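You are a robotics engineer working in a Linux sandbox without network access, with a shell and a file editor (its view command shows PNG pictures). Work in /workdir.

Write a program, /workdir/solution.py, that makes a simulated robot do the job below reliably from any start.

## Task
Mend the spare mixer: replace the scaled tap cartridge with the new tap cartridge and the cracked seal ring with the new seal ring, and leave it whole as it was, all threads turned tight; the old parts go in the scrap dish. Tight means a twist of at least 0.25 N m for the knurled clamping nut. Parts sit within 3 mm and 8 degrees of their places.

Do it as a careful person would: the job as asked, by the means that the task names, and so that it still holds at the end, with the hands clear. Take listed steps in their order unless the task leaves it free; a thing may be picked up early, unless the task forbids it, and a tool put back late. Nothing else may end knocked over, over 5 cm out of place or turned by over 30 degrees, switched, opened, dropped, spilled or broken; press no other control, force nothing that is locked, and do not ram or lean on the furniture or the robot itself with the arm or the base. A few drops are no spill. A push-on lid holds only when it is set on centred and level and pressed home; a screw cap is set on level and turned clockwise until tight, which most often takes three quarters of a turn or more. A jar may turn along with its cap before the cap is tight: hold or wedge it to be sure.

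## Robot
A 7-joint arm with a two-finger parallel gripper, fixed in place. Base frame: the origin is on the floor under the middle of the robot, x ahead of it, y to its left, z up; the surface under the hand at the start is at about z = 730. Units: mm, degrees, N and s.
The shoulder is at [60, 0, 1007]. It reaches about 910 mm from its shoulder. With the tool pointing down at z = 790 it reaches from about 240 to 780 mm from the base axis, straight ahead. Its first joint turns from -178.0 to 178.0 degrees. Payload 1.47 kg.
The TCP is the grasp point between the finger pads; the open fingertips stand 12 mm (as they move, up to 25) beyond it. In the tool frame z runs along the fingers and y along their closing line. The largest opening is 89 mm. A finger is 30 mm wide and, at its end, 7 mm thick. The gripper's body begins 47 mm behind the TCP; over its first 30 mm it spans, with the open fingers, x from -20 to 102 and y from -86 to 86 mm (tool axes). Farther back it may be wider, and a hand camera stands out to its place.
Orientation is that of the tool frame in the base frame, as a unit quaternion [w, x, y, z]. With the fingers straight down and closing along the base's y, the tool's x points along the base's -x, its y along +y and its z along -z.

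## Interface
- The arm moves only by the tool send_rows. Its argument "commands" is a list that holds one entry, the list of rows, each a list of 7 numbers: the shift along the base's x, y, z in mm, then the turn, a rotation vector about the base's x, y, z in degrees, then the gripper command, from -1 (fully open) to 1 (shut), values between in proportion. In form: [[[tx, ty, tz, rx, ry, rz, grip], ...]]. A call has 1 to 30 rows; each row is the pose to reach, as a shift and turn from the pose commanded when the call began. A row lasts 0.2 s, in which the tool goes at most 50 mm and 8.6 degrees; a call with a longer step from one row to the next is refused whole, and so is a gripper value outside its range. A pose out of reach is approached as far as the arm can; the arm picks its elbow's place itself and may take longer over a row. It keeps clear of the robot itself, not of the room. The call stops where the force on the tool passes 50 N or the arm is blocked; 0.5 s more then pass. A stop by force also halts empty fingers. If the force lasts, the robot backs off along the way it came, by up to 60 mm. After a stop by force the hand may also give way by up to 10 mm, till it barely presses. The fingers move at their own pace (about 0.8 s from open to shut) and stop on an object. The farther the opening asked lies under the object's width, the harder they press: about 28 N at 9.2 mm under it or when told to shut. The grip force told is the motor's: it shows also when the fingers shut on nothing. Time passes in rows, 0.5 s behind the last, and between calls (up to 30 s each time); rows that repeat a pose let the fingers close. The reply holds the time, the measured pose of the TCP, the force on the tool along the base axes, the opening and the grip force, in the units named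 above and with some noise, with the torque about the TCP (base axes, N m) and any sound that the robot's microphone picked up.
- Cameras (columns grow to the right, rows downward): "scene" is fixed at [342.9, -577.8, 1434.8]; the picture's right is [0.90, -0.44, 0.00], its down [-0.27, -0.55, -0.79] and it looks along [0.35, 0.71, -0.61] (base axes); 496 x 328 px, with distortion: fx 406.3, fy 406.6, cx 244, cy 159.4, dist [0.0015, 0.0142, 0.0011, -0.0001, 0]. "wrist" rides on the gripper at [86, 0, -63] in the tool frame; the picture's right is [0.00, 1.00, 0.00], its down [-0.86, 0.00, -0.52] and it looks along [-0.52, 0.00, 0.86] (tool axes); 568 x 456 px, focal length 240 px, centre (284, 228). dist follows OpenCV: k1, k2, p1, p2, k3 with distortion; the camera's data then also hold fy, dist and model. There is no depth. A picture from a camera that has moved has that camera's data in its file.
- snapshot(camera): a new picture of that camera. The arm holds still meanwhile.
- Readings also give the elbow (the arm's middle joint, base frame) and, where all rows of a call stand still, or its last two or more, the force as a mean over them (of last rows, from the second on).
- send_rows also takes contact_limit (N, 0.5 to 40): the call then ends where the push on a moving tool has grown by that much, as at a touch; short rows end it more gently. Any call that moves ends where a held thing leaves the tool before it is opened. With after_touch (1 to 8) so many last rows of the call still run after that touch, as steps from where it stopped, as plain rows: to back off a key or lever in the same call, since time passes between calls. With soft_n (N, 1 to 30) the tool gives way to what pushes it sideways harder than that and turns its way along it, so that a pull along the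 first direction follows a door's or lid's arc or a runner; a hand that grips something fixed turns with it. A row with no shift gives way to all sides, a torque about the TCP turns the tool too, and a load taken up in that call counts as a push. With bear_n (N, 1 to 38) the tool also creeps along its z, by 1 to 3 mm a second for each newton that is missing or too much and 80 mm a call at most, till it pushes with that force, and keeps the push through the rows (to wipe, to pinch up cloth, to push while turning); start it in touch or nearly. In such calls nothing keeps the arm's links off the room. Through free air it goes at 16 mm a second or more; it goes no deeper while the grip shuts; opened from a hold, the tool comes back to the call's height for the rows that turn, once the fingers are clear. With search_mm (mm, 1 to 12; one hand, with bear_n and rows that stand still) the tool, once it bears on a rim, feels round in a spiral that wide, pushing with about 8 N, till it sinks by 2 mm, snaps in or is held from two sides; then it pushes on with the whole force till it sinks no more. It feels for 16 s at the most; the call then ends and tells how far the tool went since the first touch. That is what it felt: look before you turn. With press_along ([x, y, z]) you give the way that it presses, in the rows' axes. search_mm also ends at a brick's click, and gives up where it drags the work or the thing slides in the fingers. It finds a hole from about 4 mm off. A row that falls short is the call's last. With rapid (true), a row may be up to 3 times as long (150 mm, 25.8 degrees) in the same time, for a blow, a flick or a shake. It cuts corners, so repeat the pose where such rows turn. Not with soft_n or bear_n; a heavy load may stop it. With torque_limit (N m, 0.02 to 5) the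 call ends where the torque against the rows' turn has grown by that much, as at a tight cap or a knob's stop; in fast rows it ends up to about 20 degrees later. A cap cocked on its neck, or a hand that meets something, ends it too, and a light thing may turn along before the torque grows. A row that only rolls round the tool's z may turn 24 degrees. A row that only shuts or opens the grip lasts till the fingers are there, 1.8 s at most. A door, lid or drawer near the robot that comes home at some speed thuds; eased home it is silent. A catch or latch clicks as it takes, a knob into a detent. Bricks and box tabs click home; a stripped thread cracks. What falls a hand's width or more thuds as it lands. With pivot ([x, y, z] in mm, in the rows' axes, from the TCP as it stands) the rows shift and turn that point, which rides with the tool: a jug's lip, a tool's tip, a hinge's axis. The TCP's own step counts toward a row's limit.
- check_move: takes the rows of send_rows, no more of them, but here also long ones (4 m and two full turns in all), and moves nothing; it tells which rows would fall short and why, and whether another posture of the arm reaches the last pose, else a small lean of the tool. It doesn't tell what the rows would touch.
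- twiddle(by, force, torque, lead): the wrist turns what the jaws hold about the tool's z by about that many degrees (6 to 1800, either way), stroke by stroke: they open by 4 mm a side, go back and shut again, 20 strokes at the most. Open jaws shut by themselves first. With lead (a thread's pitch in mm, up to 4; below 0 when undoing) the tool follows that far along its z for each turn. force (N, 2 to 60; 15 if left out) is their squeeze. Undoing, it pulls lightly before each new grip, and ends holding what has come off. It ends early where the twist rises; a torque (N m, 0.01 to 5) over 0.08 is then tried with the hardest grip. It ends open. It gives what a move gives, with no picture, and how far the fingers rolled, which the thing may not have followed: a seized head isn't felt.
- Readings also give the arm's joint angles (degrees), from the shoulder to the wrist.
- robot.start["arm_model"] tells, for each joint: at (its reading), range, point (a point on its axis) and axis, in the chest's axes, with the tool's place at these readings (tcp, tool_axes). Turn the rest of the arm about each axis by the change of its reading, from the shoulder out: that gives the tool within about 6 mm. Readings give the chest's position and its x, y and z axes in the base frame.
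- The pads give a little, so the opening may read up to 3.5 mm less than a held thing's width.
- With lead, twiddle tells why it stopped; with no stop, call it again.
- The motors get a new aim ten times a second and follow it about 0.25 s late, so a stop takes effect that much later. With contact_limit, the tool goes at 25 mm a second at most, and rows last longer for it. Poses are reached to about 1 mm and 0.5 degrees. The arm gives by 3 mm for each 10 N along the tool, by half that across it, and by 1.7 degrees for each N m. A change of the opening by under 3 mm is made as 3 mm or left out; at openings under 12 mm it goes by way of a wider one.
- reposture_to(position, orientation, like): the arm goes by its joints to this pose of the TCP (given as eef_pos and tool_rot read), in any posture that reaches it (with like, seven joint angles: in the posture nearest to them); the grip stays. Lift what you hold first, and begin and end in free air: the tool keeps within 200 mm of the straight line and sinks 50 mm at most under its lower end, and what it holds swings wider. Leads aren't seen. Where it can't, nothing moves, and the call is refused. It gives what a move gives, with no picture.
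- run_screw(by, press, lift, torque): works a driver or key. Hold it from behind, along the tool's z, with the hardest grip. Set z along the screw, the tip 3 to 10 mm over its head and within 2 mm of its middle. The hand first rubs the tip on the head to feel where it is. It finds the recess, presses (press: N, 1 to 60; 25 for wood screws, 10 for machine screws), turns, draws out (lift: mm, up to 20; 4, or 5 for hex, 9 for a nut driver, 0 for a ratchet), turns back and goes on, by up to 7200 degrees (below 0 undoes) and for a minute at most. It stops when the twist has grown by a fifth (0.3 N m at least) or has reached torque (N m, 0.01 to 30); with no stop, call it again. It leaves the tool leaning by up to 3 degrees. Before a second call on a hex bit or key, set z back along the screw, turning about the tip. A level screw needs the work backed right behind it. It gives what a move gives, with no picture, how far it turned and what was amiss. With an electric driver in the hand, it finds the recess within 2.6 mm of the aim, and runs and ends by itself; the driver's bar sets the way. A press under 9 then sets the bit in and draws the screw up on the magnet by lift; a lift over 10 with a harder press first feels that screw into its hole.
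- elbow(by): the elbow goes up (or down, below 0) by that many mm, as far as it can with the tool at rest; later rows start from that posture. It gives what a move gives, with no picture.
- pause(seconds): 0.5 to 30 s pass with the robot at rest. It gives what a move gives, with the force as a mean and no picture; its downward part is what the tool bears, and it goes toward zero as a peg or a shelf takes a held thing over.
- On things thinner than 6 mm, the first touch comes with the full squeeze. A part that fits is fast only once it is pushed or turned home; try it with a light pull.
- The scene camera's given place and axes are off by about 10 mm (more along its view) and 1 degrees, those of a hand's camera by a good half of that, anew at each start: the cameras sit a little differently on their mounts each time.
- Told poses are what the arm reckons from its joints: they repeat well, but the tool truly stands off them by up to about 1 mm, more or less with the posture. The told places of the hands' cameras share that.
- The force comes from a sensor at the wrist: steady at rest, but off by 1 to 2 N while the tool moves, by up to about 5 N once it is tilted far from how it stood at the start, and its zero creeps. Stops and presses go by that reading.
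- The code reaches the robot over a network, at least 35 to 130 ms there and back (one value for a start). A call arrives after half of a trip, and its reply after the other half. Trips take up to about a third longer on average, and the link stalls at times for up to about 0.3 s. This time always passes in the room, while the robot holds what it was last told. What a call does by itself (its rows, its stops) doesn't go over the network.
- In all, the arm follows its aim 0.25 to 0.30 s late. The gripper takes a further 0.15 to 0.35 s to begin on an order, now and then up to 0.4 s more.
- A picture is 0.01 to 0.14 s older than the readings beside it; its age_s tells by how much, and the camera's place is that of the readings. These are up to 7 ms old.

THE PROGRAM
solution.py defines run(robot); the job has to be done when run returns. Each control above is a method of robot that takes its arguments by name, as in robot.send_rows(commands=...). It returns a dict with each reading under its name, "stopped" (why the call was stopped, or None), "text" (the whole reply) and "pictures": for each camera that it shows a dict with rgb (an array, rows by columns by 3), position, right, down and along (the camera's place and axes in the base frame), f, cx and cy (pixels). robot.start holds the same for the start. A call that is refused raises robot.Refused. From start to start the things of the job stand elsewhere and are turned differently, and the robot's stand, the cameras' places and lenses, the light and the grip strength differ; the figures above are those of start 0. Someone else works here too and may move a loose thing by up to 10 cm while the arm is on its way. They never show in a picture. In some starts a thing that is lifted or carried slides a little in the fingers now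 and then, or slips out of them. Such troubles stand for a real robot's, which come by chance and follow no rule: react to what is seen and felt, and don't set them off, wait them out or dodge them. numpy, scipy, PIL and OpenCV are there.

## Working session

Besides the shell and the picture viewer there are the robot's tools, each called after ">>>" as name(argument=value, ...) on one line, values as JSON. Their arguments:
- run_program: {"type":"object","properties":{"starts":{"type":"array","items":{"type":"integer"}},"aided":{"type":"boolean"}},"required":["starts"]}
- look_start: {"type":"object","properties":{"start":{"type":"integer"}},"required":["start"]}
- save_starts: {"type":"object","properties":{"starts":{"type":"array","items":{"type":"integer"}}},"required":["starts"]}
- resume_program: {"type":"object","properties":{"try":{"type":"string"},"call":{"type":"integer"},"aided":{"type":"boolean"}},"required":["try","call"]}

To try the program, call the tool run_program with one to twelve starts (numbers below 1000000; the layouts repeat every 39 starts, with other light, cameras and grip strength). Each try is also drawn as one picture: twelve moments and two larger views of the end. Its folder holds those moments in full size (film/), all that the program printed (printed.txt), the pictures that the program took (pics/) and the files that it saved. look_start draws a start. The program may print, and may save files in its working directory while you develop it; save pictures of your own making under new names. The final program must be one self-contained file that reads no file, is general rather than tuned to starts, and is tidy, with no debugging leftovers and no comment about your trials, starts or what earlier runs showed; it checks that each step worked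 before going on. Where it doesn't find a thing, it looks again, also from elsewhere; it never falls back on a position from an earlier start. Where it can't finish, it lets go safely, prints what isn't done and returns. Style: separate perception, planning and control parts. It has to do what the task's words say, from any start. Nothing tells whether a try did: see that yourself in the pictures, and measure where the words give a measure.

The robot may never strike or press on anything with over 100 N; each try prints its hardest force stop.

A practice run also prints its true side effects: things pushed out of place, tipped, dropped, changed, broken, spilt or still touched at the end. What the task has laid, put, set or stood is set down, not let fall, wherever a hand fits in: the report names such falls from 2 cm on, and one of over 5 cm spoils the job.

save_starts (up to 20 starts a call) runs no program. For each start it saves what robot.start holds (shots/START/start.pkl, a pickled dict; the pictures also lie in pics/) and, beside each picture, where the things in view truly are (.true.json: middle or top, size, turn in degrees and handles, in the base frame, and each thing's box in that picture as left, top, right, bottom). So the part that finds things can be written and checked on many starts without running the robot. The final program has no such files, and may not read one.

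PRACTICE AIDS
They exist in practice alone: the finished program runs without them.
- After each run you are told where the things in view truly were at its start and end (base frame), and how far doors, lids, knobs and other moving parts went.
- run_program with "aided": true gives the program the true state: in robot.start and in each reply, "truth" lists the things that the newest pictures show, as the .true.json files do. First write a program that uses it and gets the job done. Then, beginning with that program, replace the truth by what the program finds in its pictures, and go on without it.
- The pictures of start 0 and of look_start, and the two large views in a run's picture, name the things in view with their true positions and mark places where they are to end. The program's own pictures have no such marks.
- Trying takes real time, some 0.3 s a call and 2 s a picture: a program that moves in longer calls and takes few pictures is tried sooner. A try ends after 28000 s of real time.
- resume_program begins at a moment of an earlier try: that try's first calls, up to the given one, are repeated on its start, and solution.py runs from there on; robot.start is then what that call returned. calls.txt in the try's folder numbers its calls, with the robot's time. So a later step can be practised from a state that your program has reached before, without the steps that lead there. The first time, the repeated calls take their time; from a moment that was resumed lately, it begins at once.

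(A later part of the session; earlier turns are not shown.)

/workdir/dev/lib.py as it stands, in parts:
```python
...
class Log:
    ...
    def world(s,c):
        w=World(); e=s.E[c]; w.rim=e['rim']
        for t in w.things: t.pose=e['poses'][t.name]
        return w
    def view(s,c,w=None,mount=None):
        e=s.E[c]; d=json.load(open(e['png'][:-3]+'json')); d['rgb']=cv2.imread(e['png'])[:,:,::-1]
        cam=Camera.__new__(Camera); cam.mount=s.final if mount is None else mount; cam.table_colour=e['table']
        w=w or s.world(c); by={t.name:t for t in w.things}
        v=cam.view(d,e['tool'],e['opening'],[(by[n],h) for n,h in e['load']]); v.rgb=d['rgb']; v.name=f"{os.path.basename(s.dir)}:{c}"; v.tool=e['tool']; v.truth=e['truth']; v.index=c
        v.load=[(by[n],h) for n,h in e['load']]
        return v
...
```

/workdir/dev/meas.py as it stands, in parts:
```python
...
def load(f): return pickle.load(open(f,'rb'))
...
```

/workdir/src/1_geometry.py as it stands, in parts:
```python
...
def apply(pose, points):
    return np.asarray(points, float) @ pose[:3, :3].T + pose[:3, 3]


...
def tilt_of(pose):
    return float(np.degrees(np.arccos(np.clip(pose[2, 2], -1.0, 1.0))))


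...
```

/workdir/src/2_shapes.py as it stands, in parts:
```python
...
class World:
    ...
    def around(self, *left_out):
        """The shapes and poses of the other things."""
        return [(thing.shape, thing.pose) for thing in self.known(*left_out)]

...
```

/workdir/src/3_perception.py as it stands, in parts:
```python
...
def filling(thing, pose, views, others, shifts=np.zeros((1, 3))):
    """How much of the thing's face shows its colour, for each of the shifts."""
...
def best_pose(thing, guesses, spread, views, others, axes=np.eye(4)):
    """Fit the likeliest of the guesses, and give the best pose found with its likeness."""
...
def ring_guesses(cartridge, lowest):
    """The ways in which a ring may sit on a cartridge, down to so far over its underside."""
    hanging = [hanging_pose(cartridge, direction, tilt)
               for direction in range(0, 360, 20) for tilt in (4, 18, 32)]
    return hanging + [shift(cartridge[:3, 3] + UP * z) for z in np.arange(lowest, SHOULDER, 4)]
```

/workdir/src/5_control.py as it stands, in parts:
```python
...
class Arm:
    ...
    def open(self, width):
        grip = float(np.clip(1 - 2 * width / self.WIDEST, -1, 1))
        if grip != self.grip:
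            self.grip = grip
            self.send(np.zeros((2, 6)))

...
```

```bash
cd /workdir && cat dev/debug.py dev/lib.py dev/show.py dev/t7.py dev/t6.py dev/lay.py dev/base.py; ls runs
```

```text
# ---------------- development overlay ----------------
import pickle, time, traceback
np.set_printoptions(precision=1, suppress=True, linewidth=220)
NAMES = {"handle": "tap handle", "dome cover": "dome cover", "clamping nut": "knurled clamping nut", "cracked ring": "cracked seal ring",
         "new ring": "new seal ring", "scaled cartridge": "scaled tap cartridge", "new cartridge": "new tap cartridge", "scrap dish": "scrap dish"}
DBG = dict(calls=0, truth={}, pics=0, depth=0, log=[], t0=time.process_time())
def say(*a): print(f"{DBG['calls']:4d}", " " * DBG['depth'], *a)
class Spy:
    def __init__(s, r):
        s.r, s.start, s.Refused = r, r.start, r.Refused
        s.see(r.start)
    def see(s, reply):
        if reply.get('pictures'):
            DBG['truth'] = {t['name']: t for t in reply.get('truth') or []}
    def __getattr__(s, name):
        def call(**k):
            reply = getattr(s.r, name)(**k); DBG['calls'] += 1; s.see(reply)
            if name != 'snapshot':
                ex = [l.split('; the commanded')[0].replace('the force on the tool changed by as much as was asked', 'touch') for l in reply['text'].split('\n') if l.split(':')[0] not in ('time_s', 'eef_pos', 'tool_rot', 'contact_force', 'wrist_torque', 'width', 'gripper_force', 'elbow', 'chest position', 'chest axes', 'joint angles', 'mean force', 'stops so far') and not l.startswith('joints allow')]
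                if ex: say('  *', name, {a: b for a, b in k.items() if a != 'commands'}, np.array(reply['eef_pos']), 'F', np.array(reply['contact_force']), 'w', reply['width'], 'j7 %.0f' % reply['joint angles'][6], ' | '.join(ex)[:200])
            return reply
        return call
def truth_of(thing):
    for n, t in DBG['truth'].items():
        if n == NAMES.get(thing.name) or (thing.name == 'clamping nut' and 'nut' in n): return t
def versus(thing, pose):
    if pose is None: return 'none'
    mid = apply(pose, thing.centre); s = f"{mid} yaw {heading(pose[:3, 0]):.0f} tilt {tilt_of(pose):.0f}"
    t = truth_of(thing)
    if t:
        c = np.array(t.get('centre', t.get('top'))); e = mid - c
        if thing.name == 'scrap dish': e[2] = 0
        s += f" | err {e} truth yaw {t['yaw']:.0f} tilt {t.get('tilt')}" + (' BADEST' if np.linalg.norm(e) > 3 else '')
    return s
def trace(cls, name, after=None, before=None):
    old = getattr(cls, name)
    def new(self, *a, **k):
        if before is not False: say(name, *[x.name for x in a if isinstance(x, Thing)])
        DBG['depth'] += 1
        try: r = old(self, *a, **k)
        except Trouble as e:
            if not getattr(e, 'told', 0): say('TROUBLE', type(e).__name__, e, 'at', self.arm.tool[:3, 3], 'w', self.arm.width); e.told = 1
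            raise
        finally: DBG['depth'] -= 1
        if after: after(self, r, *a)
        return r
    setattr(cls, name, new)
def wrapf(name, after):
    old = globals()[name]
    def new(*a, **k):
        t = time.process_time(); r = old(*a, **k); after(r, time.process_time() - t, *a); return r
    globals()[name] = new
_view = Camera.view
def view(self, picture, tool, opening, load=()):
    v = _view(self, picture, tool, opening, load); v.index = DBG['calls']
    w = DBG['job'].world
    DBG['log'].append(dict(call=DBG['calls'], tool=tool, opening=opening, mount=self.mount, table=self.table_colour, load=[(t.name, h) for t, h in load],
                           poses={t.name: t.pose for t in w.things}, truth=DBG['truth'], rim=w.rim))
    pickle.dump(DBG['log'], open('log.pkl', 'wb'))
    return v
Camera.view = view
wrapf('locate', lambda r, t, thing, views, world: say('locate', thing.name, [v.index for v in views], 'score %.2f' % r[1], versus(thing, r[0]), '%.1fs' % t))
wrapf('search_card', lambda r, t, *a: say('card %.2f' % r[1], r[0][:3, 3], '%.0f' % heading(r[0][:3, 0]), '%.1fs' % t))
_bp = best_pose
def best_pose(thing, guesses, spread, views, others, *a):
    r = _bp(thing, guesses, spread, views, others, *a)
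    if spread is not ON_TABLE and thing.name != 'card' or thing.name == 'whole mixer': say('fit', thing.name, [v.index for v in views], 'score %.2f' % r[1], versus(thing, r[0]))
    return r
wrapf('held_pose', lambda r, t, part, tool, hold, view, others: say('hold', 'SLID' if r is not None else 'kept', 'nominal %.2f' % likeness(part, tool @ hold, [view], others)[0], versus(part, tool @ hold)))
wrapf('rib_contrast', lambda r, t, *a: say('rib %.2f at' % np.nanmax(r[1], initial=-1), r[0][np.nan_to_num(r[1], nan=-9).argmax()] + 90))
wrapf('transfer', lambda r, t, *a: say('transfer', None if r is None else f"lean {lean_of(r[0]):.0f} roll {posture(r[0]).roll:.0f} to {r[1][:3, 3]}", '%.1fs' % t))
trace(Fitter, 'survey', lambda s, r: say('mixer', s.world.mixer.pose[:3, 3], '%.1f' % heading(s.world.mixer.pose[:3, 0]), 'mount', s.camera.mount[:3, 3]))
trace(Fitter, 'grasp', lambda s, r, *a: say(' held w', s.arm.width, s.arm.tool[:3, 3], 'lean %.0f j7 %.0f/%.0f' % (lean_of(s.arm.tool), s.arm.roll, posture(s.arm.tool).roll)))
trace(Fitter, 'find_rib', lambda s, r, c: say(' rib', versus(c, c.pose)))
trace(Fitter, 'lower_onto', lambda s, r, tool, *a: say(' lowered', r, (s.arm.tool - tool)[:3, 3]))
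for n in ('take', 'put', 'find_hooked', 'level_ring', 'review', 'bring_over'): trace(Fitter, n)
for n in ('go', 'find'): trace(Fitter, n, before=False)
for n in ('take_off', 'take_out_old_parts', 'scrap_old_parts', 'fit_cartridge', 'fit_ring', 'fit_nut', 'press_on', 'check_work', 'recover', 'give_up'): trace(Job, n)
_init = Job.__init__
def init(self, robot):
    DBG['job'] = self; _init(self, robot)
Job.__init__ = init
_run = run
def run(robot):
    try: _run(Spy(robot))
    except Exception: print('CRASH', traceback.format_exc())
    import resource
    say('cpu %.0f s, mem %.0f MB' % (time.process_time() - DBG['t0'], resource.getrusage(resource.RUSAGE_SELF).ru_maxrss / 1024))
import glob,pickle,os,sys,json,time
import numpy as np,cv2
np.set_printoptions(precision=2,suppress=True,linewidth=200)
for _f in sorted(glob.glob('/workdir/src/[0-7]_*.py')): exec(compile(open(_f).read(),_f,'exec'))
class Log:
    def __init__(s,run):
        s.dir=glob.glob(f'/workdir/runs/{run}*')[0]; L=pickle.load(open(s.dir+'/log.pkl','rb'))
        P=sorted(glob.glob(s.dir+'/pics/*_wrist.png'),key=lambda p:int(os.path.basename(p).split('_')[0]))
        s.E={}
        for e,p in zip(L,P): e['png']=p; s.E[e['call']]=e
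        s.final=L[-1]['mount']
    def world(s,c):
        w=World(); e=s.E[c]; w.rim=e['rim']
        for t in w.things: t.pose=e['poses'][t.name]
        return w
    def view(s,c,w=None,mount=None):
        e=s.E[c]; d=json.load(open(e['png'][:-3]+'json')); d['rgb']=cv2.imread(e['png'])[:,:,::-1]
        cam=Camera.__new__(Camera); cam.mount=s.final if mount is None else mount; cam.table_colour=e['table']
        w=w or s.world(c); by={t.name:t for t in w.things}
        v=cam.view(d,e['tool'],e['opening'],[(by[n],h) for n,h in e['load']]); v.rgb=d['rgb']; v.name=f"{os.path.basename(s.dir)}:{c}"; v.tool=e['tool']; v.truth=e['truth']; v.index=c
        v.load=[(by[n],h) for n,h in e['load']]
        return v
def bright(rgb):
    im=rgb.astype(np.float32); im=im/np.percentile(im,97)
    return np.clip(im**0.7*235,0,255).astype(np.uint8)[:,:,::-1]
def draw(v,items,centre=None,half=80,k=3,others=()):
    if centre is None: x0=y0=0; size=(int(568*k),int(456*k))
    else: x0,y0=np.round(v.project(np.array(centre,float))).astype(int)-half; size=(int(2*half*k),)*2
    im=cv2.warpAffine(bright(v.rgb),np.array([[k,0,-x0*k],[0,k,-y0*k]],float),size,flags=cv2.INTER_CUBIC)
    for i,(sh,po) in enumerate(items):
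        P,N=v.outline(sh,po,[it for j,it in enumerate(items) if j!=i]+list(others),4)
        for u in v.project(apply(po,P)):
            cv2.circle(im,tuple(np.round((u-[x0,y0])*k*16).astype(int)),int(8+2*k),(0,255,0),-1,cv2.LINE_AA,4)
    cv2.putText(im,v.name,(4,14),0,0.45,(0,255,255),1)
    return im
def sheet(ims,cols,out='/workdir/tmp/m.png'):
    ims=list(ims); h=max(i.shape[0] for i in ims); w=max(i.shape[1] for i in ims)
    ims=[cv2.copyMakeBorder(i,0,h-i.shape[0],0,w-i.shape[1],0) for i in ims]
    while len(ims)%cols: ims.append(ims[0]*0)
    cv2.imwrite(out,np.vstack([np.hstack(ims[r:r+cols]) for r in range(0,len(ims),cols)]))
# show.py cols k run:call[,call..][:half] ...   overlay of the beliefs held at the next picture
exec(open('/workdir/dev/lib.py').read())
cols,k=int(sys.argv[1]),float(sys.argv[2]); ims=[]
for a in sys.argv[3:]:
    run,calls,*h=a.split(':'); L=Log(run)
    for c in map(int,calls.split(',')):
        w=L.world(c); v=L.view(c,w)
        items=[] if os.environ.get('BARE') else w.around()+[(t.shape,v.tool@hh) for t,hh in v.load]
        if h: ims.append(draw(v,items,apply(v.tool,(0,0,float(h[1]) if len(h)>1 else 40)),int(h[0]),k))
        else: ims.append(draw(v,items,None,0,k))
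sheet(ims,cols)
exec(open('/workdir/dev/lib.py').read())
for run in ('031_start13','031_start1/'):
    L=Log(run); cs=list(L.E); w=L.world(cs[3]); V=[L.view(c,w) for c in cs[:7]]
    t=time.time(); c,q=search_card(V[:3],w); print('card',q,apply(c,(67.4,0,132)),heading(c[:3,0]),time.time()-t)
    w=L.world(cs[9]); w.card.pose=c
    c2,q=best_pose(w.card,[c],(8,8,0,0,0,3),V,w.around(w.card)); print('card',q,apply(c2,(67.4,0,132)),heading(c2[:3,0]), filling(w.card,c2,V,w.around(w.card)))
    for t in (w.dish,w.new_cartridge,w.new_ring): t.pose=None
    for t in (w.dish,w.new_cartridge,w.new_ring):
        p,q=locate(t,V[3:],w); print(t.name,q,p[:3,3],filling(t,p,V[3:],w.around(t))); t.pose=p
    if '13' in run:
        sheet([draw(v,w.around(),None,0,0.8) for v in V[1:]],3)
        w=L.world(176); V=[L.view(176,w),L.view(178,w)]
        p,q=best_pose(w.new_ring,ring_guesses(w.new_cartridge.pose,10),HANGING,V,w.around()); print('no ring',q,p[:3,3],filling(w.new_ring,p,V,w.around()),likeness(w.new_ring,w.seat(w.new_ring),V,w.around()),filling(w.new_ring,w.seat(w.new_ring),V,w.around()))
        for cs in ((96,98),(115,117),(142,144)):
            w=L.world(cs[0]); V=[L.view(c,w) for c in cs]
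            p,q=best_pose(w.old_ring,ring_guesses(w.old_cartridge.pose,0),HANGING,V,w.around()); print('old ring',q,p[:3,3],filling(w.old_ring,p,V,w.around()))
import glob,pickle,sys,time,json
import numpy as np,cv2
np.set_printoptions(precision=1,suppress=True,linewidth=200)
for f in sorted(glob.glob('/workdir/src/[0-8]_*.py')): exec(compile(open(f).read(),f,'exec'))
class R: pass
for s in map(int,sys.argv[1:]):
    r=R(); r.start=pickle.load(open(f'shots/{s}/start.pkl','rb'))
    T={}
    for f in glob.glob(f'shots/{s}/pics/*.true.json'):
        for t in json.load(open(f))['things']: T[t['name']]=t
    F=Fitter(r); w=F.world; t0=time.time()
    V=[F.camera.view(F.first_picture,F.arm.tool,F.arm.width)]
    w.rim=table_rim(V); p,q=search_table(w.whole,V,w); t1=time.time()
    o=f"{s} j7 {F.arm.roll:.0f}/{posture(F.arm.tool).roll:.0f} mixer {q:.2f} "
    if p is not None:
        o+=f"{p[:2,3]-T['dome cover']['centre'][:2]} {wrap(heading(p[:3,0])-T['dome cover']['yaw']):.0f} {t1-t0:.1f}s"
        w.assembled_at(F.camera.calibrate(w.whole.shape,p,V)); c,q=search_card(V,w)
        o+=f" card {q:.2f} {apply(inverse(w.mixer.pose),c[:3,3])} {heading(c[:3,0]):.0f} az {heading(c[:3,3]):.0f} {time.time()-t1:.1f}s"
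    print(o,flush=True)
import json,glob,pickle,numpy as np
np.set_printoptions(precision=0,suppress=True,linewidth=200)
for s in range(39):
    T={}
    for f in glob.glob(f'shots/{s}/pics/*.true.json'):
        for t in json.load(open(f))['things']: T[t['name']]=t
    st=pickle.load(open(f'shots/{s}/start.pkl','rb'))
    m=np.array(T['dome cover']['centre']); y=np.radians(T['dome cover']['yaw']); R=np.array([[np.cos(y),np.sin(y)],[-np.sin(y),np.cos(y)]])
    def rel(n,k='centre'):
        if n not in T: return 'none'
        p=np.array(T[n].get(k,T[n].get('centre'))); q=R@(p-m)[:2]
        return f"({q[0]:5.0f},{q[1]:5.0f}) r{np.hypot(p[0]-60,p[1]):4.0f} y{T[n]['yaw']:5.0f}"
    print(s,np.array(st['eef_pos']),m,T['dome cover']['yaw'],'cart',rel('new tap cartridge'),'ring',rel('new seal ring'),'dish',rel('scrap dish','top'),[n for n in T if n not in('dome cover','new tap cartridge','new seal ring','scrap dish','tap handle')])
import numpy as np, cv2, pickle
from scipy.spatial.transform import Rotation as Rot
np.set_printoptions(precision=1,suppress=True,linewidth=200)
DOWN=np.diag([-1.,1.,-1.])
def rz(d): return Rot.from_euler('z',d,degrees=True).as_matrix()
def ry(d): return Rot.from_euler('y',d,degrees=True).as_matrix()
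def rx(d): return Rot.from_euler('x',d,degrees=True).as_matrix()
def qmat(q): return Rot.from_quat([q[1],q[2],q[3],q[0]]).as_matrix()
def wrap(a): return (a+180)%360-180
def yawof(R):
    M=R@DOWN.T
    return np.degrees(np.arctan2(M[1,0],M[0,0]))
class A:
    def __init__(s,robot,grip=-1):
        s.r=robot; s.last=robot.start; s.grip=grip; s.n=0
        s.truth={}
        s.upd(robot.start); s.sync()
    def sync(s): s.cp=s.p.copy(); s.cR=s.R.copy()
    def upd(s,r,tag=None):
        s.last=r; s.n+=1
        s.p=np.array(r['eef_pos'],float); s.R=qmat(r['tool_rot']); s.F=np.array(r['contact_force']); s.w=r['width']
        for t in r.get('truth',[]) or []:
            s.truth[t['name']]=t
        if tag is not None:
            extra=[l for l in r['text'].split('\n') if not l.split(':')[0] in ('time_s','eef_pos','tool_rot','contact_force','wrist_torque','width','gripper_force','elbow','chest position','chest axes','joint angles','mean force') and not l.startswith('joints allow')]
            print(f"[{s.n-1} {tag}] p={s.p} y={yawof(s.R):.1f} F={s.F} Tz={r['wrist_torque'][2]} w={r['width']} g={r['gripper_force']:.0f} j7={r['joint angles'][6]:.0f}",' | '.join(e.split('; the commanded')[0] for e in extra)[:300])
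        return r
    def rows(s,rows,tag=None,**k):
        rows=np.array(rows,float)
        r=s.upd(s.r.send_rows(commands=[rows.tolist()],**k),tag)
        if r['stopped'] or 'soft_n' in k or 'bear_n' in k or 'out of reach' in r['text']:
            d=rows[-1,:3]
            if r['stopped'] and "row's line" in r['stopped'] and np.linalg.norm(d)>0.1 and not rows[:,3:6].any():
                s.cp=s.cp+d*np.dot(s.p-s.cp,d)/np.dot(d,d)
            else: s.sync()
        else:
            s.cp=s.cp+rows[-1,:3]; s.cR=Rot.from_rotvec(rows[-1,3:6],degrees=True).as_matrix()@s.cR
        return r
    def go(s,p=None,R=None,grip=None,step=30,astep=7.5,tag=None,hold=1,**k):
        p=s.cp if p is None else np.array(p,float); R=s.cR if R is None else R
        if grip is not None: s.grip=grip
        while True:
            d=p-s.cp; w=Rot.from_matrix(R@s.cR.T).as_rotvec(degrees=True)
            n=int(max(1,np.ceil(np.linalg.norm(d)/step),np.ceil(np.linalg.norm(w)/astep)))
            m=min(n,30-hold)
            rows=[[*(d*(i+1)/n),*(w*(i+1)/n),s.grip] for i in range(m)]
            if m==n: rows+=[rows[-1]]*hold
            r=s.rows(rows,tag,**k)
            if (r['stopped'] or 'out of reach' in r['text']) and not tag: print('!!',r['stopped'],r['text'][-300:])
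            if m==n or r['stopped'] or 'out of reach' in r['text']: return r
    def roll(s,deg,dz=0,step=20,tag=None,**k):
        n=int(np.ceil(abs(deg)/step))
        return s.rows([[0,0,dz*(i+1)/n,0,0,deg*(i+1)/n,s.grip] for i in range(n)],tag,**k)
    def width(s,w,n=2,tag=None):
        s.grip=float(np.clip(1-2*w/89,-1,1))
        return s.rows([[0,0,0,0,0,0,s.grip]]*n,tag)
    def snap(s,name,cam='wrist'):
        r=s.r.snapshot(camera=cam); s.n+=1
        for t in r.get('truth',[]) or []:
            s.truth[t['name']]=t
        d=dict(r['pictures'][cam]); d['p']=s.p; d['R']=s.R; d['width']=s.last['width']; d['truth']=r.get('truth')
        pickle.dump(d,open(f'{name}.pkl','wb'))
        cv2.imwrite(f'{name}.png',d['rgb'][:,:,::-1])
        return d
    def look(s,target,dist,yaw=0,pitch=0,**k):
        R=rz(yaw)@ry(-(pitch-31.1))@DOWN
        ax=R@np.array([-0.517,0,0.856])
        cam=np.array(target)-ax*dist
        return s.go(cam-R@np.array([86,0,-63]),R,**k)
    def tr(s,*names):
        for n,t in s.truth.items():
            if not names or any(k in n for k in names): print('   TRUTH',n,t.get('centre'),t['yaw'],t.get('tilt'),t.get('foot_top_z'))
    def touch(s,dz,lim=5,tag='touch',step=2):
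        n=int(np.ceil(abs(dz)/step))
        return s.rows([[0,0,dz*(i+1)/n,0,0,0,s.grip] for i in range(n)],tag,contact_limit=lim)
    def rep(s,p,yaw,j7):
        q=Rot.from_matrix(rz(yaw)@DOWN).as_quat()
        az=np.degrees(np.arctan2(p[1],p[0]))
        s.upd(s.r.reposture_to(position=list(map(float,p)),orientation=[q[3],*q[:3]],like=[az,0,0,80,0,80,j7]),'rep'); s.cp=np.array(p,float); s.cR=rz(yaw)@DOWN
002_start1
004_start0
005_start0
006_start0
007_start0
008_start0
009_start0
010_start0
011_start1
012_start1
013_start1
014_start1
015_start1
016_start1
017_start1
018_start1
019_start1
020_start1
021_start1
022_start1
023_start1
024_start1
025_start1
026_start1
027_start1
028_start1
029_start13
029_start24
029_start36
030_start0
031_start1
031_start13
032_start1
032_start13
032_start24
033_start0
033_start1
033_start24
```

View /workdir/start0/pics/000_scene.png

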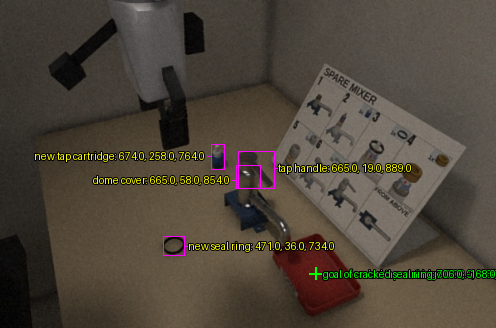

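View /workdir/start0/pics/000_wrist.png

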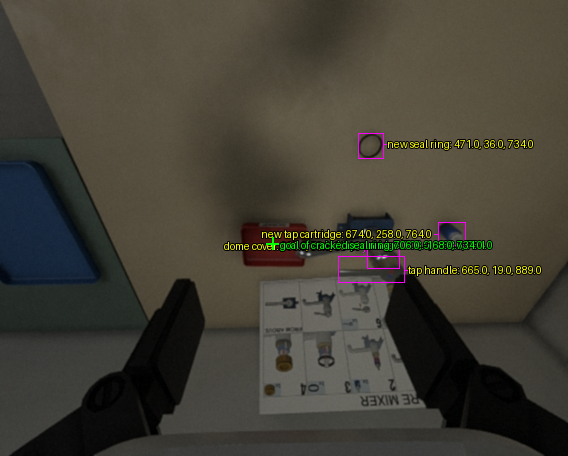

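```bash
cd /workdir && cat runs/031_start13/printed.txt | cut -c1-220 | head -230
```

```text
   0  survey
   5   fit whole mixer [0, 2, 5] score 0.25 [617.6   0.4 816. ] yaw -90 tilt 0
   5   card 0.41 [819.  359.1 730. ] -10 1.5s
  13    locate scrap dish [7, 9, 11, 13] score 0.42 [ 608.6 -198.4  743.7] yaw 59 tilt 0 | err [-0.4  1.6  0. ] truth yaw -122 tilt 0 3.2s
  13    locate new cartridge [7, 9, 11, 13] score 0.33 [521.8 266.7 764. ] yaw 7 tilt 0 | err [-1.2 -1.3 -0. ] truth yaw 6 tilt 0 0.8s
  13    locate new ring [7, 9, 11, 13] score 0.12 [ 815.8 -202.2  734. ] yaw 3 tilt 0 | err [ 294.8 -299.2   -0. ] truth yaw 177 tilt 0 BADEST 0.8s
  18    locate new ring [15, 18] score 0.53 [521.4  96.7 734. ] yaw -0 tilt 0 | err [ 0.4 -0.3  0. ] truth yaw 177 tilt 0 0.4s
  18  mixer [614.5  58.2 730. ] -89.7 mount [ 81.5   1.5 -61.8]
  18  take_off handle
  18   grasp handle
  20       * elbow {'by': 200} [612.3 118.4 909.6] F [-0.2 -0.1 -0.4] w 64.0 j7 -73 out of reach, approached as far as the arm can: row 1
  23    held w 43.5 [614.7  58.  902.6] lean 0 j7 -51/-54
  24     * send_rows {} [614.3  58.1 914. ] F [-0.1 -0.1 -1.6] w 43.5 j7 -51 heard: pop
  25   put
  27    fit handle [27] score 0.49 [429.5 -35.7 822.8] yaw -151 tilt 0 | err [-1.5  1.3 -0.2] truth yaw -150 tilt 0
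  27    hold kept nominal 0.41 [430.5 -36.4 823.2] yaw -150 tilt 0 | err [-0.5  0.6  0.2] truth yaw -150 tilt 0
  30      * send_rows {'contact_limit': 3} [464.5 -17.1 756.8] F [-0.3  0.1 -0.2] w 43.5 j7 -0 stopped in row 11: touch
  33    locate handle [33] score 0.50 [430.3 -36.8 743. ] yaw -150 tilt 0 | err [-0.7  0.2  0. ] truth yaw -150 tilt 0 0.1s
  33  take_off dome cover
  33   grasp dome cover
  37    held w 52.8 [614.2  58.3 861.3] lean 0 j7 9/6
  38     * send_rows {} [613.9  57.9 873.6] F [-0.4 -0.3 -0.8] w 52.8 j7 9 heard: pop
  39   put
  41    fit dome cover [41] score 0.50 [639.1 233.  830.3] yaw -150 tilt 1 | err [0.1 1.  0.3] truth yaw -60 tilt 0
  41    hold kept nominal 0.47 [638.9 232.8 830.2] yaw -150 tilt 0 | err [-0.1  0.8  0.2] truth yaw -60 tilt 0
  44      * send_rows {'contact_limit': 3} [639.2 233.3 757.3] F [ 0.2 -0.1 -0.1] w 52.8 j7 -0 stopped in row 11: touch
  47    locate dome cover [47] score 0.38 [638.5 233.5 750.5] yaw 0 tilt 0 | err [-1.5  0.5  0.5] truth yaw -60 tilt 0 0.2s
  47  take_off clamping nut
  47   grasp clamping nut
  51    held w 46.5 [614.3  58.2 869. ] lean 0 j7 8/6
  56     * send_rows {'contact_limit': 4} [614.4  58.3 870.2] F [-0.7  0.2  0.6] w 47.2 j7 -127 stopped in row 5: touch
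  62     * send_rows {'contact_limit': 4} [614.1  58.7 871.3] F [-0.5  1.  -0.8] w 47.2 j7 -135 stopped in row 5: touch
  68     * send_rows {'contact_limit': 4} [614.2  58.5 872.9] F [-0.2 -0.3 -0.6] w 47.2 j7 -135 stopped in row 6: touch
  76   put
  77       * elbow {'by': 200} [613.9  57.6 933.4] F [-0.1 -0.2 -1.4] w 47.2 j7 -137 out of reach, approached as far as the arm can: row 1
  79    fit clamping nut [79] score 0.43 [414.2 158.3 820.8] yaw -150 tilt 1 | err [-0.8 -0.7 -1.2] truth yaw 149 tilt 0
  79    hold kept nominal 0.38 [415.  158.9 821.9] yaw -150 tilt 0 | err [ 0.  -0.1 -0.1] truth yaw 149 tilt 0
  82      * send_rows {'contact_limit': 3} [415.3 158.6 758.5] F [-0.2 -0.2  0.1] w 47.2 j7 7 stopped in row 11: touch
  85    locate clamping nut [85] score 0.51 [414.9 158.3 741.5] yaw -151 tilt 0 | err [-0.1  0.3 -0.5] truth yaw 149 tilt 0 0.1s
  85  take_out_old_parts
  85   grasp cracked ring
  89    held w 47.2 [614.7  58.5 856.9] lean 0 j7 17/6
  92     * send_rows {'contact_limit': 2} [622.7  59.1 885.1] F [0.2 0.1 0.3] w 47.2 j7 16 stopped in row 8: touch
  94   find_hooked cracked ring scaled cartridge
  96    fit cracked ring [96] score 0.43 [618.6  58.9 854.1] yaw 21 tilt 32 | err [-0.4 -0.1  0.1] truth yaw -84 tilt 31
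  98    fit cracked ring [96, 98] score 0.41 [618.4  59.  853.8] yaw 22 tilt 32 | err [-0.6 -0.  -0.2] truth yaw -84 tilt 31
  98   grasp scaled cartridge
 102    held w 9.2 [614.9  58.6 898.4] lean 1 j7 14/6
 104   put
 105       * elbow {'by': 200} [614.4  58.5 950.2] F [-0.2 -0.2 -0.9] w 9.2 j7 13 out of reach, approached as far as the arm can: row 1
 107    fit scaled cartridge [107] score 0.43 [ 601.  -209.2  843.2] yaw -180 tilt 1 | err [-0.   1.8 -0.8] truth yaw 179 tilt 1
 107    hold kept nominal 0.41 [ 601.1 -209.6  843.7] yaw 179 tilt 0 | err [ 0.1  1.4 -0.3] truth yaw 179 tilt 1
 107     locate scrap dish [107] score 0.44 [ 608.6 -198.3  743.7] yaw 58 tilt 0 | err [-0.4  1.7  0. ] truth yaw -122 tilt 0 0.1s
 110      * send_rows {'contact_limit': 3} [ 601.6 -211.   810.4] F [ 0.3 -0.2  0.1] w 8.8 j7 73 stopped in row 11: touch
 113    locate scaled cartridge [113] score 0.41 [ 600.7 -210.4  768. ] yaw 179 tilt 0 | err [-0.3  0.6 -0. ] truth yaw 179 tilt 0 0.1s
 113  scrap_old_parts
 113   find_hooked cracked ring scaled cartridge
 115    fit cracked ring [115] score 0.49 [ 601.3 -214.6  766. ] yaw -79 tilt 20 | err [ 0.3 -0.6  2. ] truth yaw -178 tilt 35
 117    fit cracked ring [115, 117] score 0.37 [ 601.2 -214.3  765.8] yaw -82 tilt 35 | err [ 0.2 -0.3  1.8] truth yaw -178 tilt 35
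 117   level_ring cracked ring scaled cartridge
 117    grasp cracked ring
 121     held w 48.5 [ 604.2 -224.7  781.6] lean 35 j7 43/38
 125     * send_rows {'contact_limit': 3} [ 601.4 -211.4  796.2] F [0.3 0.  0.3] w 48.5 j7 57 stopped in row 3: touch
 127   find_hooked cracked ring scaled cartridge
 129    fit cracked ring [129] score 0.48 [ 601.9 -214.3  766.3] yaw -79 tilt 19 | err [-0.1 -0.3  2.3] truth yaw -176 tilt 34
 131    fit cracked ring [129, 131] score 0.37 [ 601.7 -213.6  765.4] yaw -82 tilt 34 | err [-0.3  0.4  1.4] truth yaw -176 tilt 34
 131   level_ring cracked ring scaled cartridge
 131    grasp cracked ring
 134     held w 48.5 [ 605.3 -223.7  781.7] lean 34 j7 40/37
 138     * send_rows {'contact_limit': 3} [ 601.4 -211.5  760.9] F [0.  0.  0.4] w 48.5 j7 53 stopped in row 26: touch
 140   find_hooked cracked ring scaled cartridge
 142    fit cracked ring [142] score 0.42 [ 601.1 -212.8  739.7] yaw -0 tilt 3 | err [0.1 0.2 1.7] truth yaw -175 tilt 0
 144    fit cracked ring [142, 144] score 0.41 [ 600.9 -212.1  737.6] yaw 0 tilt 3 | err [-0.1  0.9 -0.4] truth yaw -175 tilt 0
 144  fit_cartridge
 144   find_rib new cartridge
 146    locate new cartridge [146] score 0.35 [522.1 267.1 764. ] yaw 1 tilt 0 | err [-0.9 -0.9 -0. ] truth yaw 6 tilt 0 0.2s
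 146    rib 0.15 at 126.0
 149    locate new cartridge [146, 149] score 0.40 [522.3 267.5 764. ] yaw 6 tilt 0 | err [-0.7 -0.5  0. ] truth yaw 6 tilt 0 0.3s
 149    rib 0.74 at 366.0
 149    rib [522.3 267.4 764. ] yaw 6 tilt 0 | err [-0.7 -0.6  0. ] truth yaw 6 tilt 0
 149   take new cartridge
 149    transfer lean 0 roll -21 to [614.5  58.2 822. ] 0.1s
 152     locate new cartridge [152] score 0.32 [522.2 267.3 764. ] yaw 6 tilt 0 | err [-0.8 -0.7 -0. ] truth yaw 6 tilt 0 0.2s
 152    grasp new cartridge
 154     held w 34.8 [522.4 268.4 783.3] lean 0 j7 -6/-20
 155   bring_over
 157    fit new cartridge [157] score 0.30 [612.8  58.9 895.6] yaw -89 tilt 1 | err [-2.2  1.9 -2.4] truth yaw -89 tilt 0 BADEST
 157    hold kept nominal 0.26 [613.6  58.  897.5] yaw -90 tilt 0 | err [-1.4  1.  -0.5] truth yaw -89 tilt 0
 157   lower_onto
 159    lowered True [ 0.1  0.4 -0.4]
 161  fit_ring
 161   take new ring
 161    transfer lean 0 roll 71 to [621.8  58.3 860. ] 0.1s
 164     locate new ring [164] score 0.50 [520.9  97.1 734. ] yaw -0 tilt 0 | err [-0.1  0.1 -0. ] truth yaw 177 tilt 0 0.1s
 164    grasp new ring
 167     held w 9.2 [505.6  88.  757. ] lean 0 j7 76/71
 168   bring_over
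 170    fit new ring [170] score 0.43 [621.5  57.9 910.9] yaw -90 tilt 0 | err [-0.5 -0.1 -0.1] truth yaw -33 tilt 0
 170    hold kept nominal 0.25 [622.2  57.9 910. ] yaw -90 tilt 0 | err [ 0.2 -0.1 -1. ] truth yaw -33 tilt 0
 170   lower_onto
 172      * send_rows {'contact_limit': 4} [641.2  58.9 889.6] F [-0.5  0.   1.3] w 9.2 j7 -76 stopped in row 3: touch
 172    lowered True [0.8 0.3 2.6]
 174   find_hooked new ring new cartridge
 176    fit new ring [176] score 0.35 [612.4  60.7 829.9] yaw 0 tilt 8 | err [-23.6  -9.3 -81.1] truth yaw 176 tilt 1 BADEST
 178    fit new ring [176, 178] score 0.33 [614.5  59.1 834. ] yaw 0 tilt 5 | err [ 22.5  -4.9 -77. ] truth yaw -49 tilt 0 BADEST
 178   level_ring new ring new cartridge
 178    grasp new ring
 182     held w 48.8 [618.4  59.4 856.1] lean 5 j7 59/58
 185   lower_onto
 186      * send_rows {'contact_limit': 4} [617.6  61.2 855.8] F [ 0.4 -0.5  0.2] w 48.8 j7 63 stopped in row 3: touch
 186    lowered True [3.1 3.  0.7]
 188  fit_nut
 188   take clamping nut
 188    transfer lean 0 roll -5 to [614.5  58.2 845. ] 0.1s
 192     locate clamping nut [192] score 0.53 [415.1 158.6 741.5] yaw -151 tilt 0 | err [ 0.1  0.6 -0.5] truth yaw 149 tilt 0 0.1s
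 192    grasp clamping nut
 194       * send_rows {'contact_limit': 5} [415.4 158.6 774.4] F [-0.1 -0.5  0.4] w 62.5 j7 -3 stopped in row 7: touch
 195     TROUBLE Trouble the fingers did not get hold of the clamping nut at [414.9 158.8 787. ] w 62.5
 195  fit_nut
 195   take clamping nut
 195    transfer lean 0 roll -5 to [614.5  58.2 845. ] 0.1s
 197     locate clamping nut [197] score 0.53 [415.  158.5 741.5] yaw -151 tilt 0 | err [-0.   0.5 -0.5] truth yaw 149 tilt 0 0.1s
 197    grasp clamping nut
 199       * send_rows {'contact_limit': 5} [415.  158.3 773.6] F [-0.1 -0.2 -0.3] w 62.5 j7 -3 stopped in row 7: touch
 200     TROUBLE Trouble the fingers did not get hold of the clamping nut at [414.4 158.1 786.4] w 62.5
 200  fit_nut
 200   take clamping nut
 200    transfer lean 0 roll -5 to [614.5  58.2 845. ] 0.1s
 202     locate clamping nut [202] score 0.51 [416.  157.9 741.5] yaw -151 tilt 0 | err [ 0.  -0.1 -0.5] truth yaw 149 tilt 0 0.1s
 202    grasp clamping nut
 204       * send_rows {'contact_limit': 5} [416.4 158.6 770.2] F [-0.3 -0.1  0.9] w 62.5 j7 -3 stopped in row 9: touch
 205     TROUBLE Trouble the fingers did not get hold of the clamping nut at [415.5 157.9 786.8] w 62.5
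 205  fit_nut
 205   take clamping nut
 205    transfer lean 0 roll -5 to [614.5  58.2 845. ] 0.1s
 207     locate clamping nut [207] score 0.53 [415.8 157.8 741.5] yaw -151 tilt 0 | err [-0.2 -0.2 -0.5] truth yaw 149 tilt 0 0.1s
 207    grasp clamping nut
 210     held w 47.2 [417.8 157.3 761.7] lean 1 j7 -3/-7
 211   bring_over
 213    fit clamping nut [213] score 0.38 [615.2  58.2 916.7] yaw -179 tilt 0 | err [-0.8  0.2 -1.3] truth yaw 120 tilt 1
 213    hold kept nominal 0.23 [614.4  58.1 916.9] yaw -179 tilt 0 | err [-1.6  0.1 -1.1] truth yaw 120 tilt 1
 213   lower_onto
 215      * send_rows {'contact_limit': 4} [616.6  58.1 891.4] F [ 0.  -0.1  0. ] w 47.2 j7 6 stopped in row 3: touch
 216      * send_rows {'bear_n': 6, 'search_mm': 3, 'press_along': [0, 0, -1]} [615.7  58.3 877.8] F [-0.6 -0.4  0.8] w 47.2 j7 6 the tool went since the first touch: [-1.0, 0.1, -13.4] | stopped in row 3: it sank and be
 217      * send_rows {'contact_limit': 4} [615.7  58.2 877.8] F [-0.5 -0.4  0.5] w 47.2 j7 6 stopped in row 3: touch
 217    lowered True [-0.3  0.1  1.1]
 219   grasp clamping nut
 224    TROUBLE Trouble the fingers did not get hold of the clamping nut at [614.6  57.9 901.7] w 63.5
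 224  fit_nut
 224   grasp clamping nut
 226    held w 47.2 [614.9  58.3 872.6] lean 0 j7 7/6
 246     * send_rows {'torque_limit': 0.3} [615.   57.9 867.8] F [ 0.8 -0.3 -0.1] w 47.2 j7 -109 stopped in row 3: the torque grew by the amount asked
 250     * send_rows {'torque_limit': 0.45} [614.4  58.8 867.8] F [0.3 0.1 0.3] w 47.2 j7 -108 stopped in row 3: the torque grew by the amount asked
 252  press_on dome cover
 252   take dome cover
 252    transfer lean 0 roll 7 to [614.5  58.2 834. ] 0.1s
 255     locate dome cover [255] score 0.29 [642.3 237.6 750.5] yaw -0 tilt 0 | err [2.3 4.6 0.5] truth yaw -60 tilt 0 BADEST 0.3s
 255    grasp dome cover
 258     held w 53.5 [643.3 237.6 760.9] lean 0 j7 10/7
 259   bring_over
 261    fit dome cover [261] score 0.47 [611.7  58.1 926.8] yaw -179 tilt 2 | err [0.7 0.1 0.8] truth yaw -74 tilt 0
 261    hold SLID nominal 0.05 [614.1  58.2 926.2] yaw -179 tilt 0 | err [3.1 0.2 0.2] truth yaw -74 tilt 0 BADEST
 262   lower_onto
 264      * send_rows {'contact_limit': 4} [617.8  58.4 866.7] F [0.  0.  0.7] w 53.5 j7 6 stopped in row 21: touch
 264    lowered True [ 0.2 -0.   2.3]
 265     * send_rows {'contact_limit': 20} [618.4  58.2 864.7] F [ 0.7 -0.5  0.1] w 53.5 j7 6 heard: snap | stopped in row 14: touch
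 267  press_on handle
 267   take handle
 267    transfer lean 0 roll -2 to [614.5  58.2 876. ] 0.0s
 270     locate handle [270] score 0.50 [430.4 -36.6 743. ] yaw -150 tilt 0 | err [-0.6  0.4  0. ] truth yaw -150 tilt 0 0.1s
 270    grasp handle
 273     held w 43.5 [464.7 -17.2 756.8] lean 0 j7 -4/-2
 274   bring_over
 276    fit handle [276] score 0.49 [614.7  18.9 918.4] yaw -90 tilt 1 | err [-1.3 -0.1 -0.6] truth yaw -89 tilt 0
 276    hold kept nominal 0.47 [615.1  19.2 918.9] yaw -90 tilt 0 | err [-0.9  0.2 -0.1] truth yaw -89 tilt 0
 276   lower_onto
 277      * send_rows {'contact_limit': 4} [614.6  58.2 903.8] F [ 0.5 -0.1  0.1] w 43.5 j7 -54 stopped in row 23: touch
 277    lowered True [ 0.  -0.2  1. ]
 278     * send_rows {'contact_limit': 20} [615.   58.  903.7] F [-1.6 -0.4  1. ] w 43.5 j7 -54 stopped in row 14: touch
 279   TROUBLE Trouble the handle does not snap on at [615.3  58.2 903.3] w 43.5
 279  press_on handle
 279   bring_over
 281    fit handle [281] score 0.49 [615.2  18.1 918.5] yaw -89 tilt 0 | err [-0.8 -0.9 -0.5] truth yaw -88 tilt 0
 281    hold kept nominal 0.35 [615.2  18.5 918.4] yaw -89 tilt 0 | err [-0.8 -0.5 -0.6] truth yaw -88 tilt 0
 281   lower_onto
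 282      * send_rows {'contact_limit': 4} [615.   58.2 903.4] F [ 0.3  0.  -0.4] w 43.5 j7 -55 stopped in row 23: touch
 282    lowered True [ 0.4 -0.2  0.6]
 283     * send_rows {'contact_limit': 20} [615.1  58.2 903.3] F [-1.3 -0.6  1.4] w 43.5 j7 -55 stopped in row 14: touch
 284   TROUBLE Trouble the handle does not snap on at [615.6  58.3 901.8] w 43.5
 284  press_on handle
 284   bring_over
 286    fit handle [286] score 0.49 [615.5  18.2 919.8] yaw -88 tilt 0 | err [-0.5 -0.8 -0.2] truth yaw -88 tilt 0
 286    hold SLID nominal 0.16 [615.4  18.9 918.4] yaw -89 tilt 0 | err [-0.6 -0.1 -1.6] truth yaw -88 tilt 0
 287   lower_onto
 288      * send_rows {'contact_limit': 4} [615.2  58.9 902.3] F [-0.2 -0.6  0.2] w 43.5 j7 -54 stopped in row 23: touch
 288    lowered True [ 0.3 -0.3  1. ]
 289     * send_rows {'contact_limit': 20} [615.3  58.8 902.2] F [-1.7 -0.6  1.2] w 43.5 j7 -54 stopped in row 14: touch
 290   TROUBLE Trouble the handle does not snap on at [615.6  59.  901.1] w 43.5
 290  press_on handle
 290   bring_over
 292    fit handle [292] score 0.49 [615.2  19.1 918.6] yaw -89 tilt 0 | err [-0.8  0.1 -0.4] truth yaw -88 tilt 0
 292    hold kept nominal 0.29 [615.   19.4 918.2] yaw -89 tilt 0 | err [-1.   0.4 -0.8] truth yaw -88 tilt 0
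 292   lower_onto
 293      * send_rows {'contact_limit': 4} [615.3  59.1 901.4] F [-0.1 -0.4  0.1] w 43.5 j7 -54 stopped in row 23: touch
 293    lowered True [ 0.4 -0.1  0.1]
 294     * send_rows {'contact_limit': 20} [615.4  59.  901.4] F [-1.7 -0.4  1. ] w 43.5 j7 -54 stopped in row 14: touch
 295   TROUBLE Trouble the handle does not snap on at [615.9  59.  900.7] w 43.5
 295  press_on handle
 295   bring_over
 297    fit handle [297] score 0.48 [615.3  18.2 919.4] yaw -89 tilt 0 | err [-1.7 -0.8 -0.6] truth yaw -88 tilt 0
 297    hold SLID nominal 0.18 [615.   18.7 918.3] yaw -89 tilt 0 | err [-2.  -0.3 -1.7] truth yaw -88 tilt 0
 298   lower_onto
 299      * send_rows {'contact_limit': 4} [615.3  59.  900.9] F [-0.2 -0.3  0.2] w 43.2 j7 -53 stopped in row 23: touch
 299    lowered True [ 0.1 -0.7  0.8]
 300     * send_rows {'contact_limit': 20} [615.4  59.  900.9] F [-1.6 -0.2  1.5] w 43.2 j7 -53 stopped in row 14: touch
 301     * send_rows {'contact_limit': 32} [615.2  59.2 899.3] F [-11.6  -2.5  20.8] w 43.2 j7 -52 heard: snap
 303  check_work
 307   fit dome cover [305, 307] score 0.32 [614.8  58.3 854.7] yaw -90 tilt 0 | err [-0.2  0.3  0.7] truth yaw -74 tilt 0
 307   fit handle [305, 307] score 0.49 [614.3  18.9 888.6] yaw -90 tilt 0 | err [-1.7 -0.1 -0.4] truth yaw -89 tilt 0
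The mixer is mended.
 307  cpu 43 s, mem 291 MB
```

```bash
cd /workdir && BARE=1 python3 dev/show.py 4 2.6 031_start13:96,98,115,117,142,144,176,178:70:60 && ls runs/031_start1 && grep -n "find_hooked new" -A8 runs/031_start1/printed.txt | cut -c1-200
```

```text
calls.txt
film
film.png
log.pkl
pics
printed.txt
solution.py
108: 173   find_hooked new ring new cartridge
109- 175    fit new ring [175] score 0.46 [613.6   2.7 853.8] yaw -102 tilt 32 | err [-0.4 -1.3 -0.2] truth yaw 49 tilt 31
110- 177    fit new ring [175, 177] score 0.37 [613.5   2.6 854. ] yaw -100 tilt 30 | err [-0.5 -1.4 -0. ] truth yaw 49 tilt 31
111- 177   level_ring new ring new cartridge
112- 177    grasp new ring
113- 182     held w 48.0 [611.5  -6.9 870. ] lean 30 j7 67/67
114- 185   lower_onto
115- 186      * send_rows {'contact_limit': 4} [613.9   7.5 870.5] F [ 0.2  0.  -0.4] w 48.0 j7 99 stopped in row 12: touch
116- 187      * send_rows {'bear_n': 5, 'search_mm': 2.5, 'press_along': [0, 0, -1]} [615.    5.7 855.3] F [-0.5  1.3  4.8] w 47.6 j7 98 the tool went since the first touch: [0.6, -1.2, -0.9]
```

View /workdir/tmp/m.png

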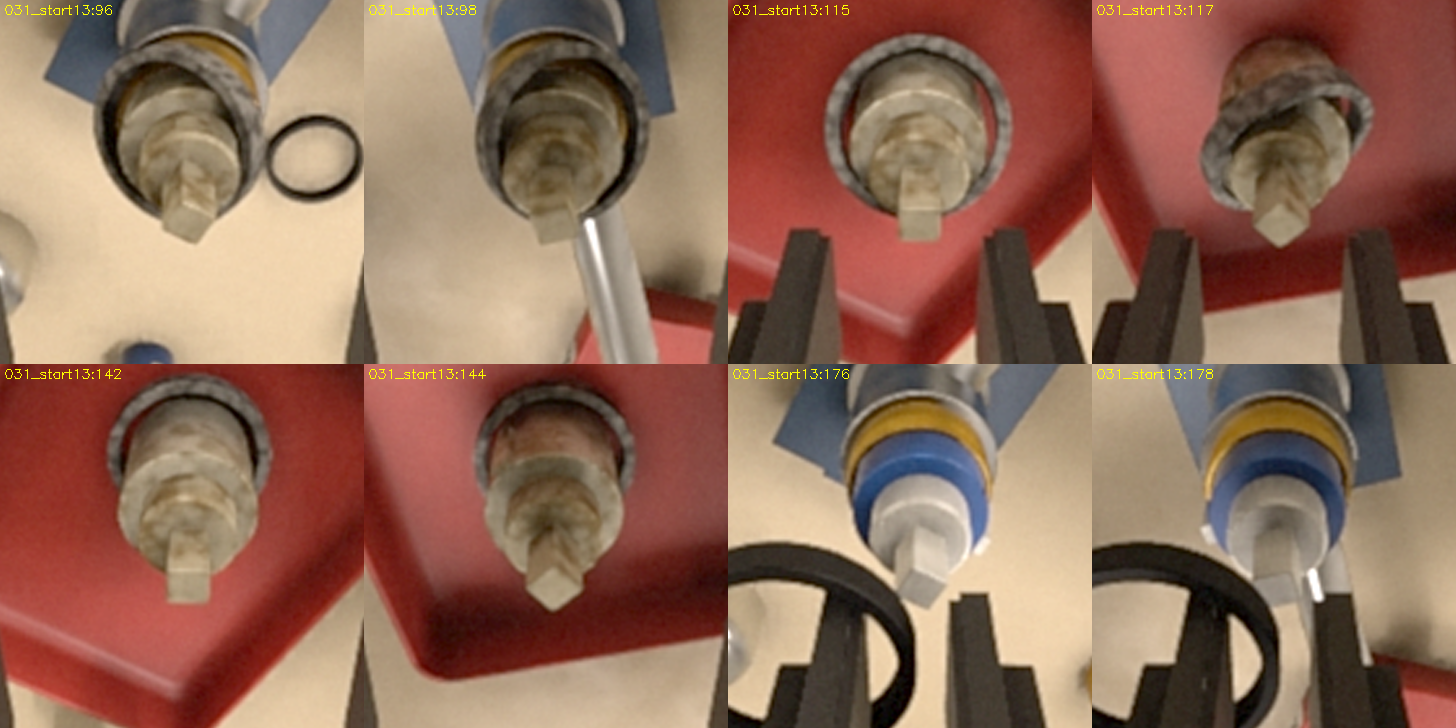

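```bash
cd /workdir && cat > dev/t8.py <<'E'
exec(open('/workdir/dev/lib.py').read())
for run,sets in (('031_start13',((96,98),(115,117),(142,144),(176,178))),):
    L=Log(run)
    for cs in sets:
        w=L.world(cs[0]); V=[L.view(c,w) for c in cs]
        r=w.old_ring; cart=w.old_cartridge if cs[0]<170 else w.new_cartridge; r.pose=None
        for col,face in (('plain',r.face),('plain',())):
            r.colour=col; f0=r.face; r.face=face
            p,q=best_pose(r,ring_guesses(cart.pose,0 if 100<cs[0]<170 else 10),HANGING,V,w.around())
            r.face=f0
            t=V[-1].truth.get('cracked seal ring',{})
            print(cs,col,len(face),'%.2f'%q,apply(p,r.centre),t.get('centre'),'%.0f'%tilt_of(p),t.get('tilt'),filling(r,p,V,w.around()))
E
python3 dev/t8.py; python3 - <<'E'
import json,glob,numpy as np
for s in (0,1,6,13,20):
    for f in glob.glob(f'/workdir/shots/{s}/pics/*.true.json'):
        for t in json.load(open(f))['things']:
            if 'card' in t['name']: print(s,t)
E
python3 - <<'E'
import pickle
L=pickle.load(open('/workdir/runs/031_start13/log.pkl','rb'))
for k,v in L[2]['truth'].items(): print(k,v)
E
```

```text
(96, 98) plain 54 0.49 [618.37  58.99 853.83] [619.0, 59.0, 854.0] 32 31 [0.7]
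(96, 98) plain 0 0.49 [618.37  58.99 853.83] [619.0, 59.0, 854.0] 32 31 [0.7]
(115, 117) plain 54 0.31 [ 601.18 -213.64  762.89] [601.0, -214.0, 764.0] 2 35 [0.44]
(115, 117) plain 0 0.52 [ 601.17 -214.28  765.79] [601.0, -214.0, 764.0] 35 35 [0.48]
(142, 144) plain 54 0.48 [ 600.94 -212.11  737.63] [601.0, -213.0, 738.0] 3 0 [0.44]
(142, 144) plain 0 0.57 [ 600.94 -212.11  737.63] [601.0, -213.0, 738.0] 3 0 [0.44]
(176, 178) plain 54 0.43 [614.45  59.11 833.97] None 5 None [0.62]
(176, 178) plain 0 0.43 [614.45  59.11 833.97] None 5 None [0.62]
new tap cartridge {'name': 'new tap cartridge', 'centre': [523.0, 268.0, 764.0], 'size': [35.0, 37.0, 68.0], 'yaw': 6.0, 'tilt': 0, 'foot_top_z': [730.0, 798.0]}
new seal ring {'name': 'new seal ring', 'centre': [521.0, 97.0, 734.0], 'size': [47.0, 47.0, 8.0], 'yaw': 177.0, 'tilt': 0, 'foot_top_z': [730.0, 738.0]}
dome cover {'name': 'dome cover', 'centre': [615.0, 58.0, 854.0], 'size': [53.0, 53.0, 41.0], 'yaw': -90.0, 'tilt': 0, 'foot_top_z': [834.0, 875.0]}
tap handle {'name': 'tap handle', 'centre': [615.0, 19.0, 889.0], 'size': [122.0, 44.0, 26.0], 'yaw': -90.0, 'tilt': 0, 'foot_top_z': [876.0, 902.0]}
scrap dish {'name': 'scrap dish', 'top': [609.0, -200.0, 734.0], 'size': [154.0, 114.0], 'yaw': -122.0}
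```

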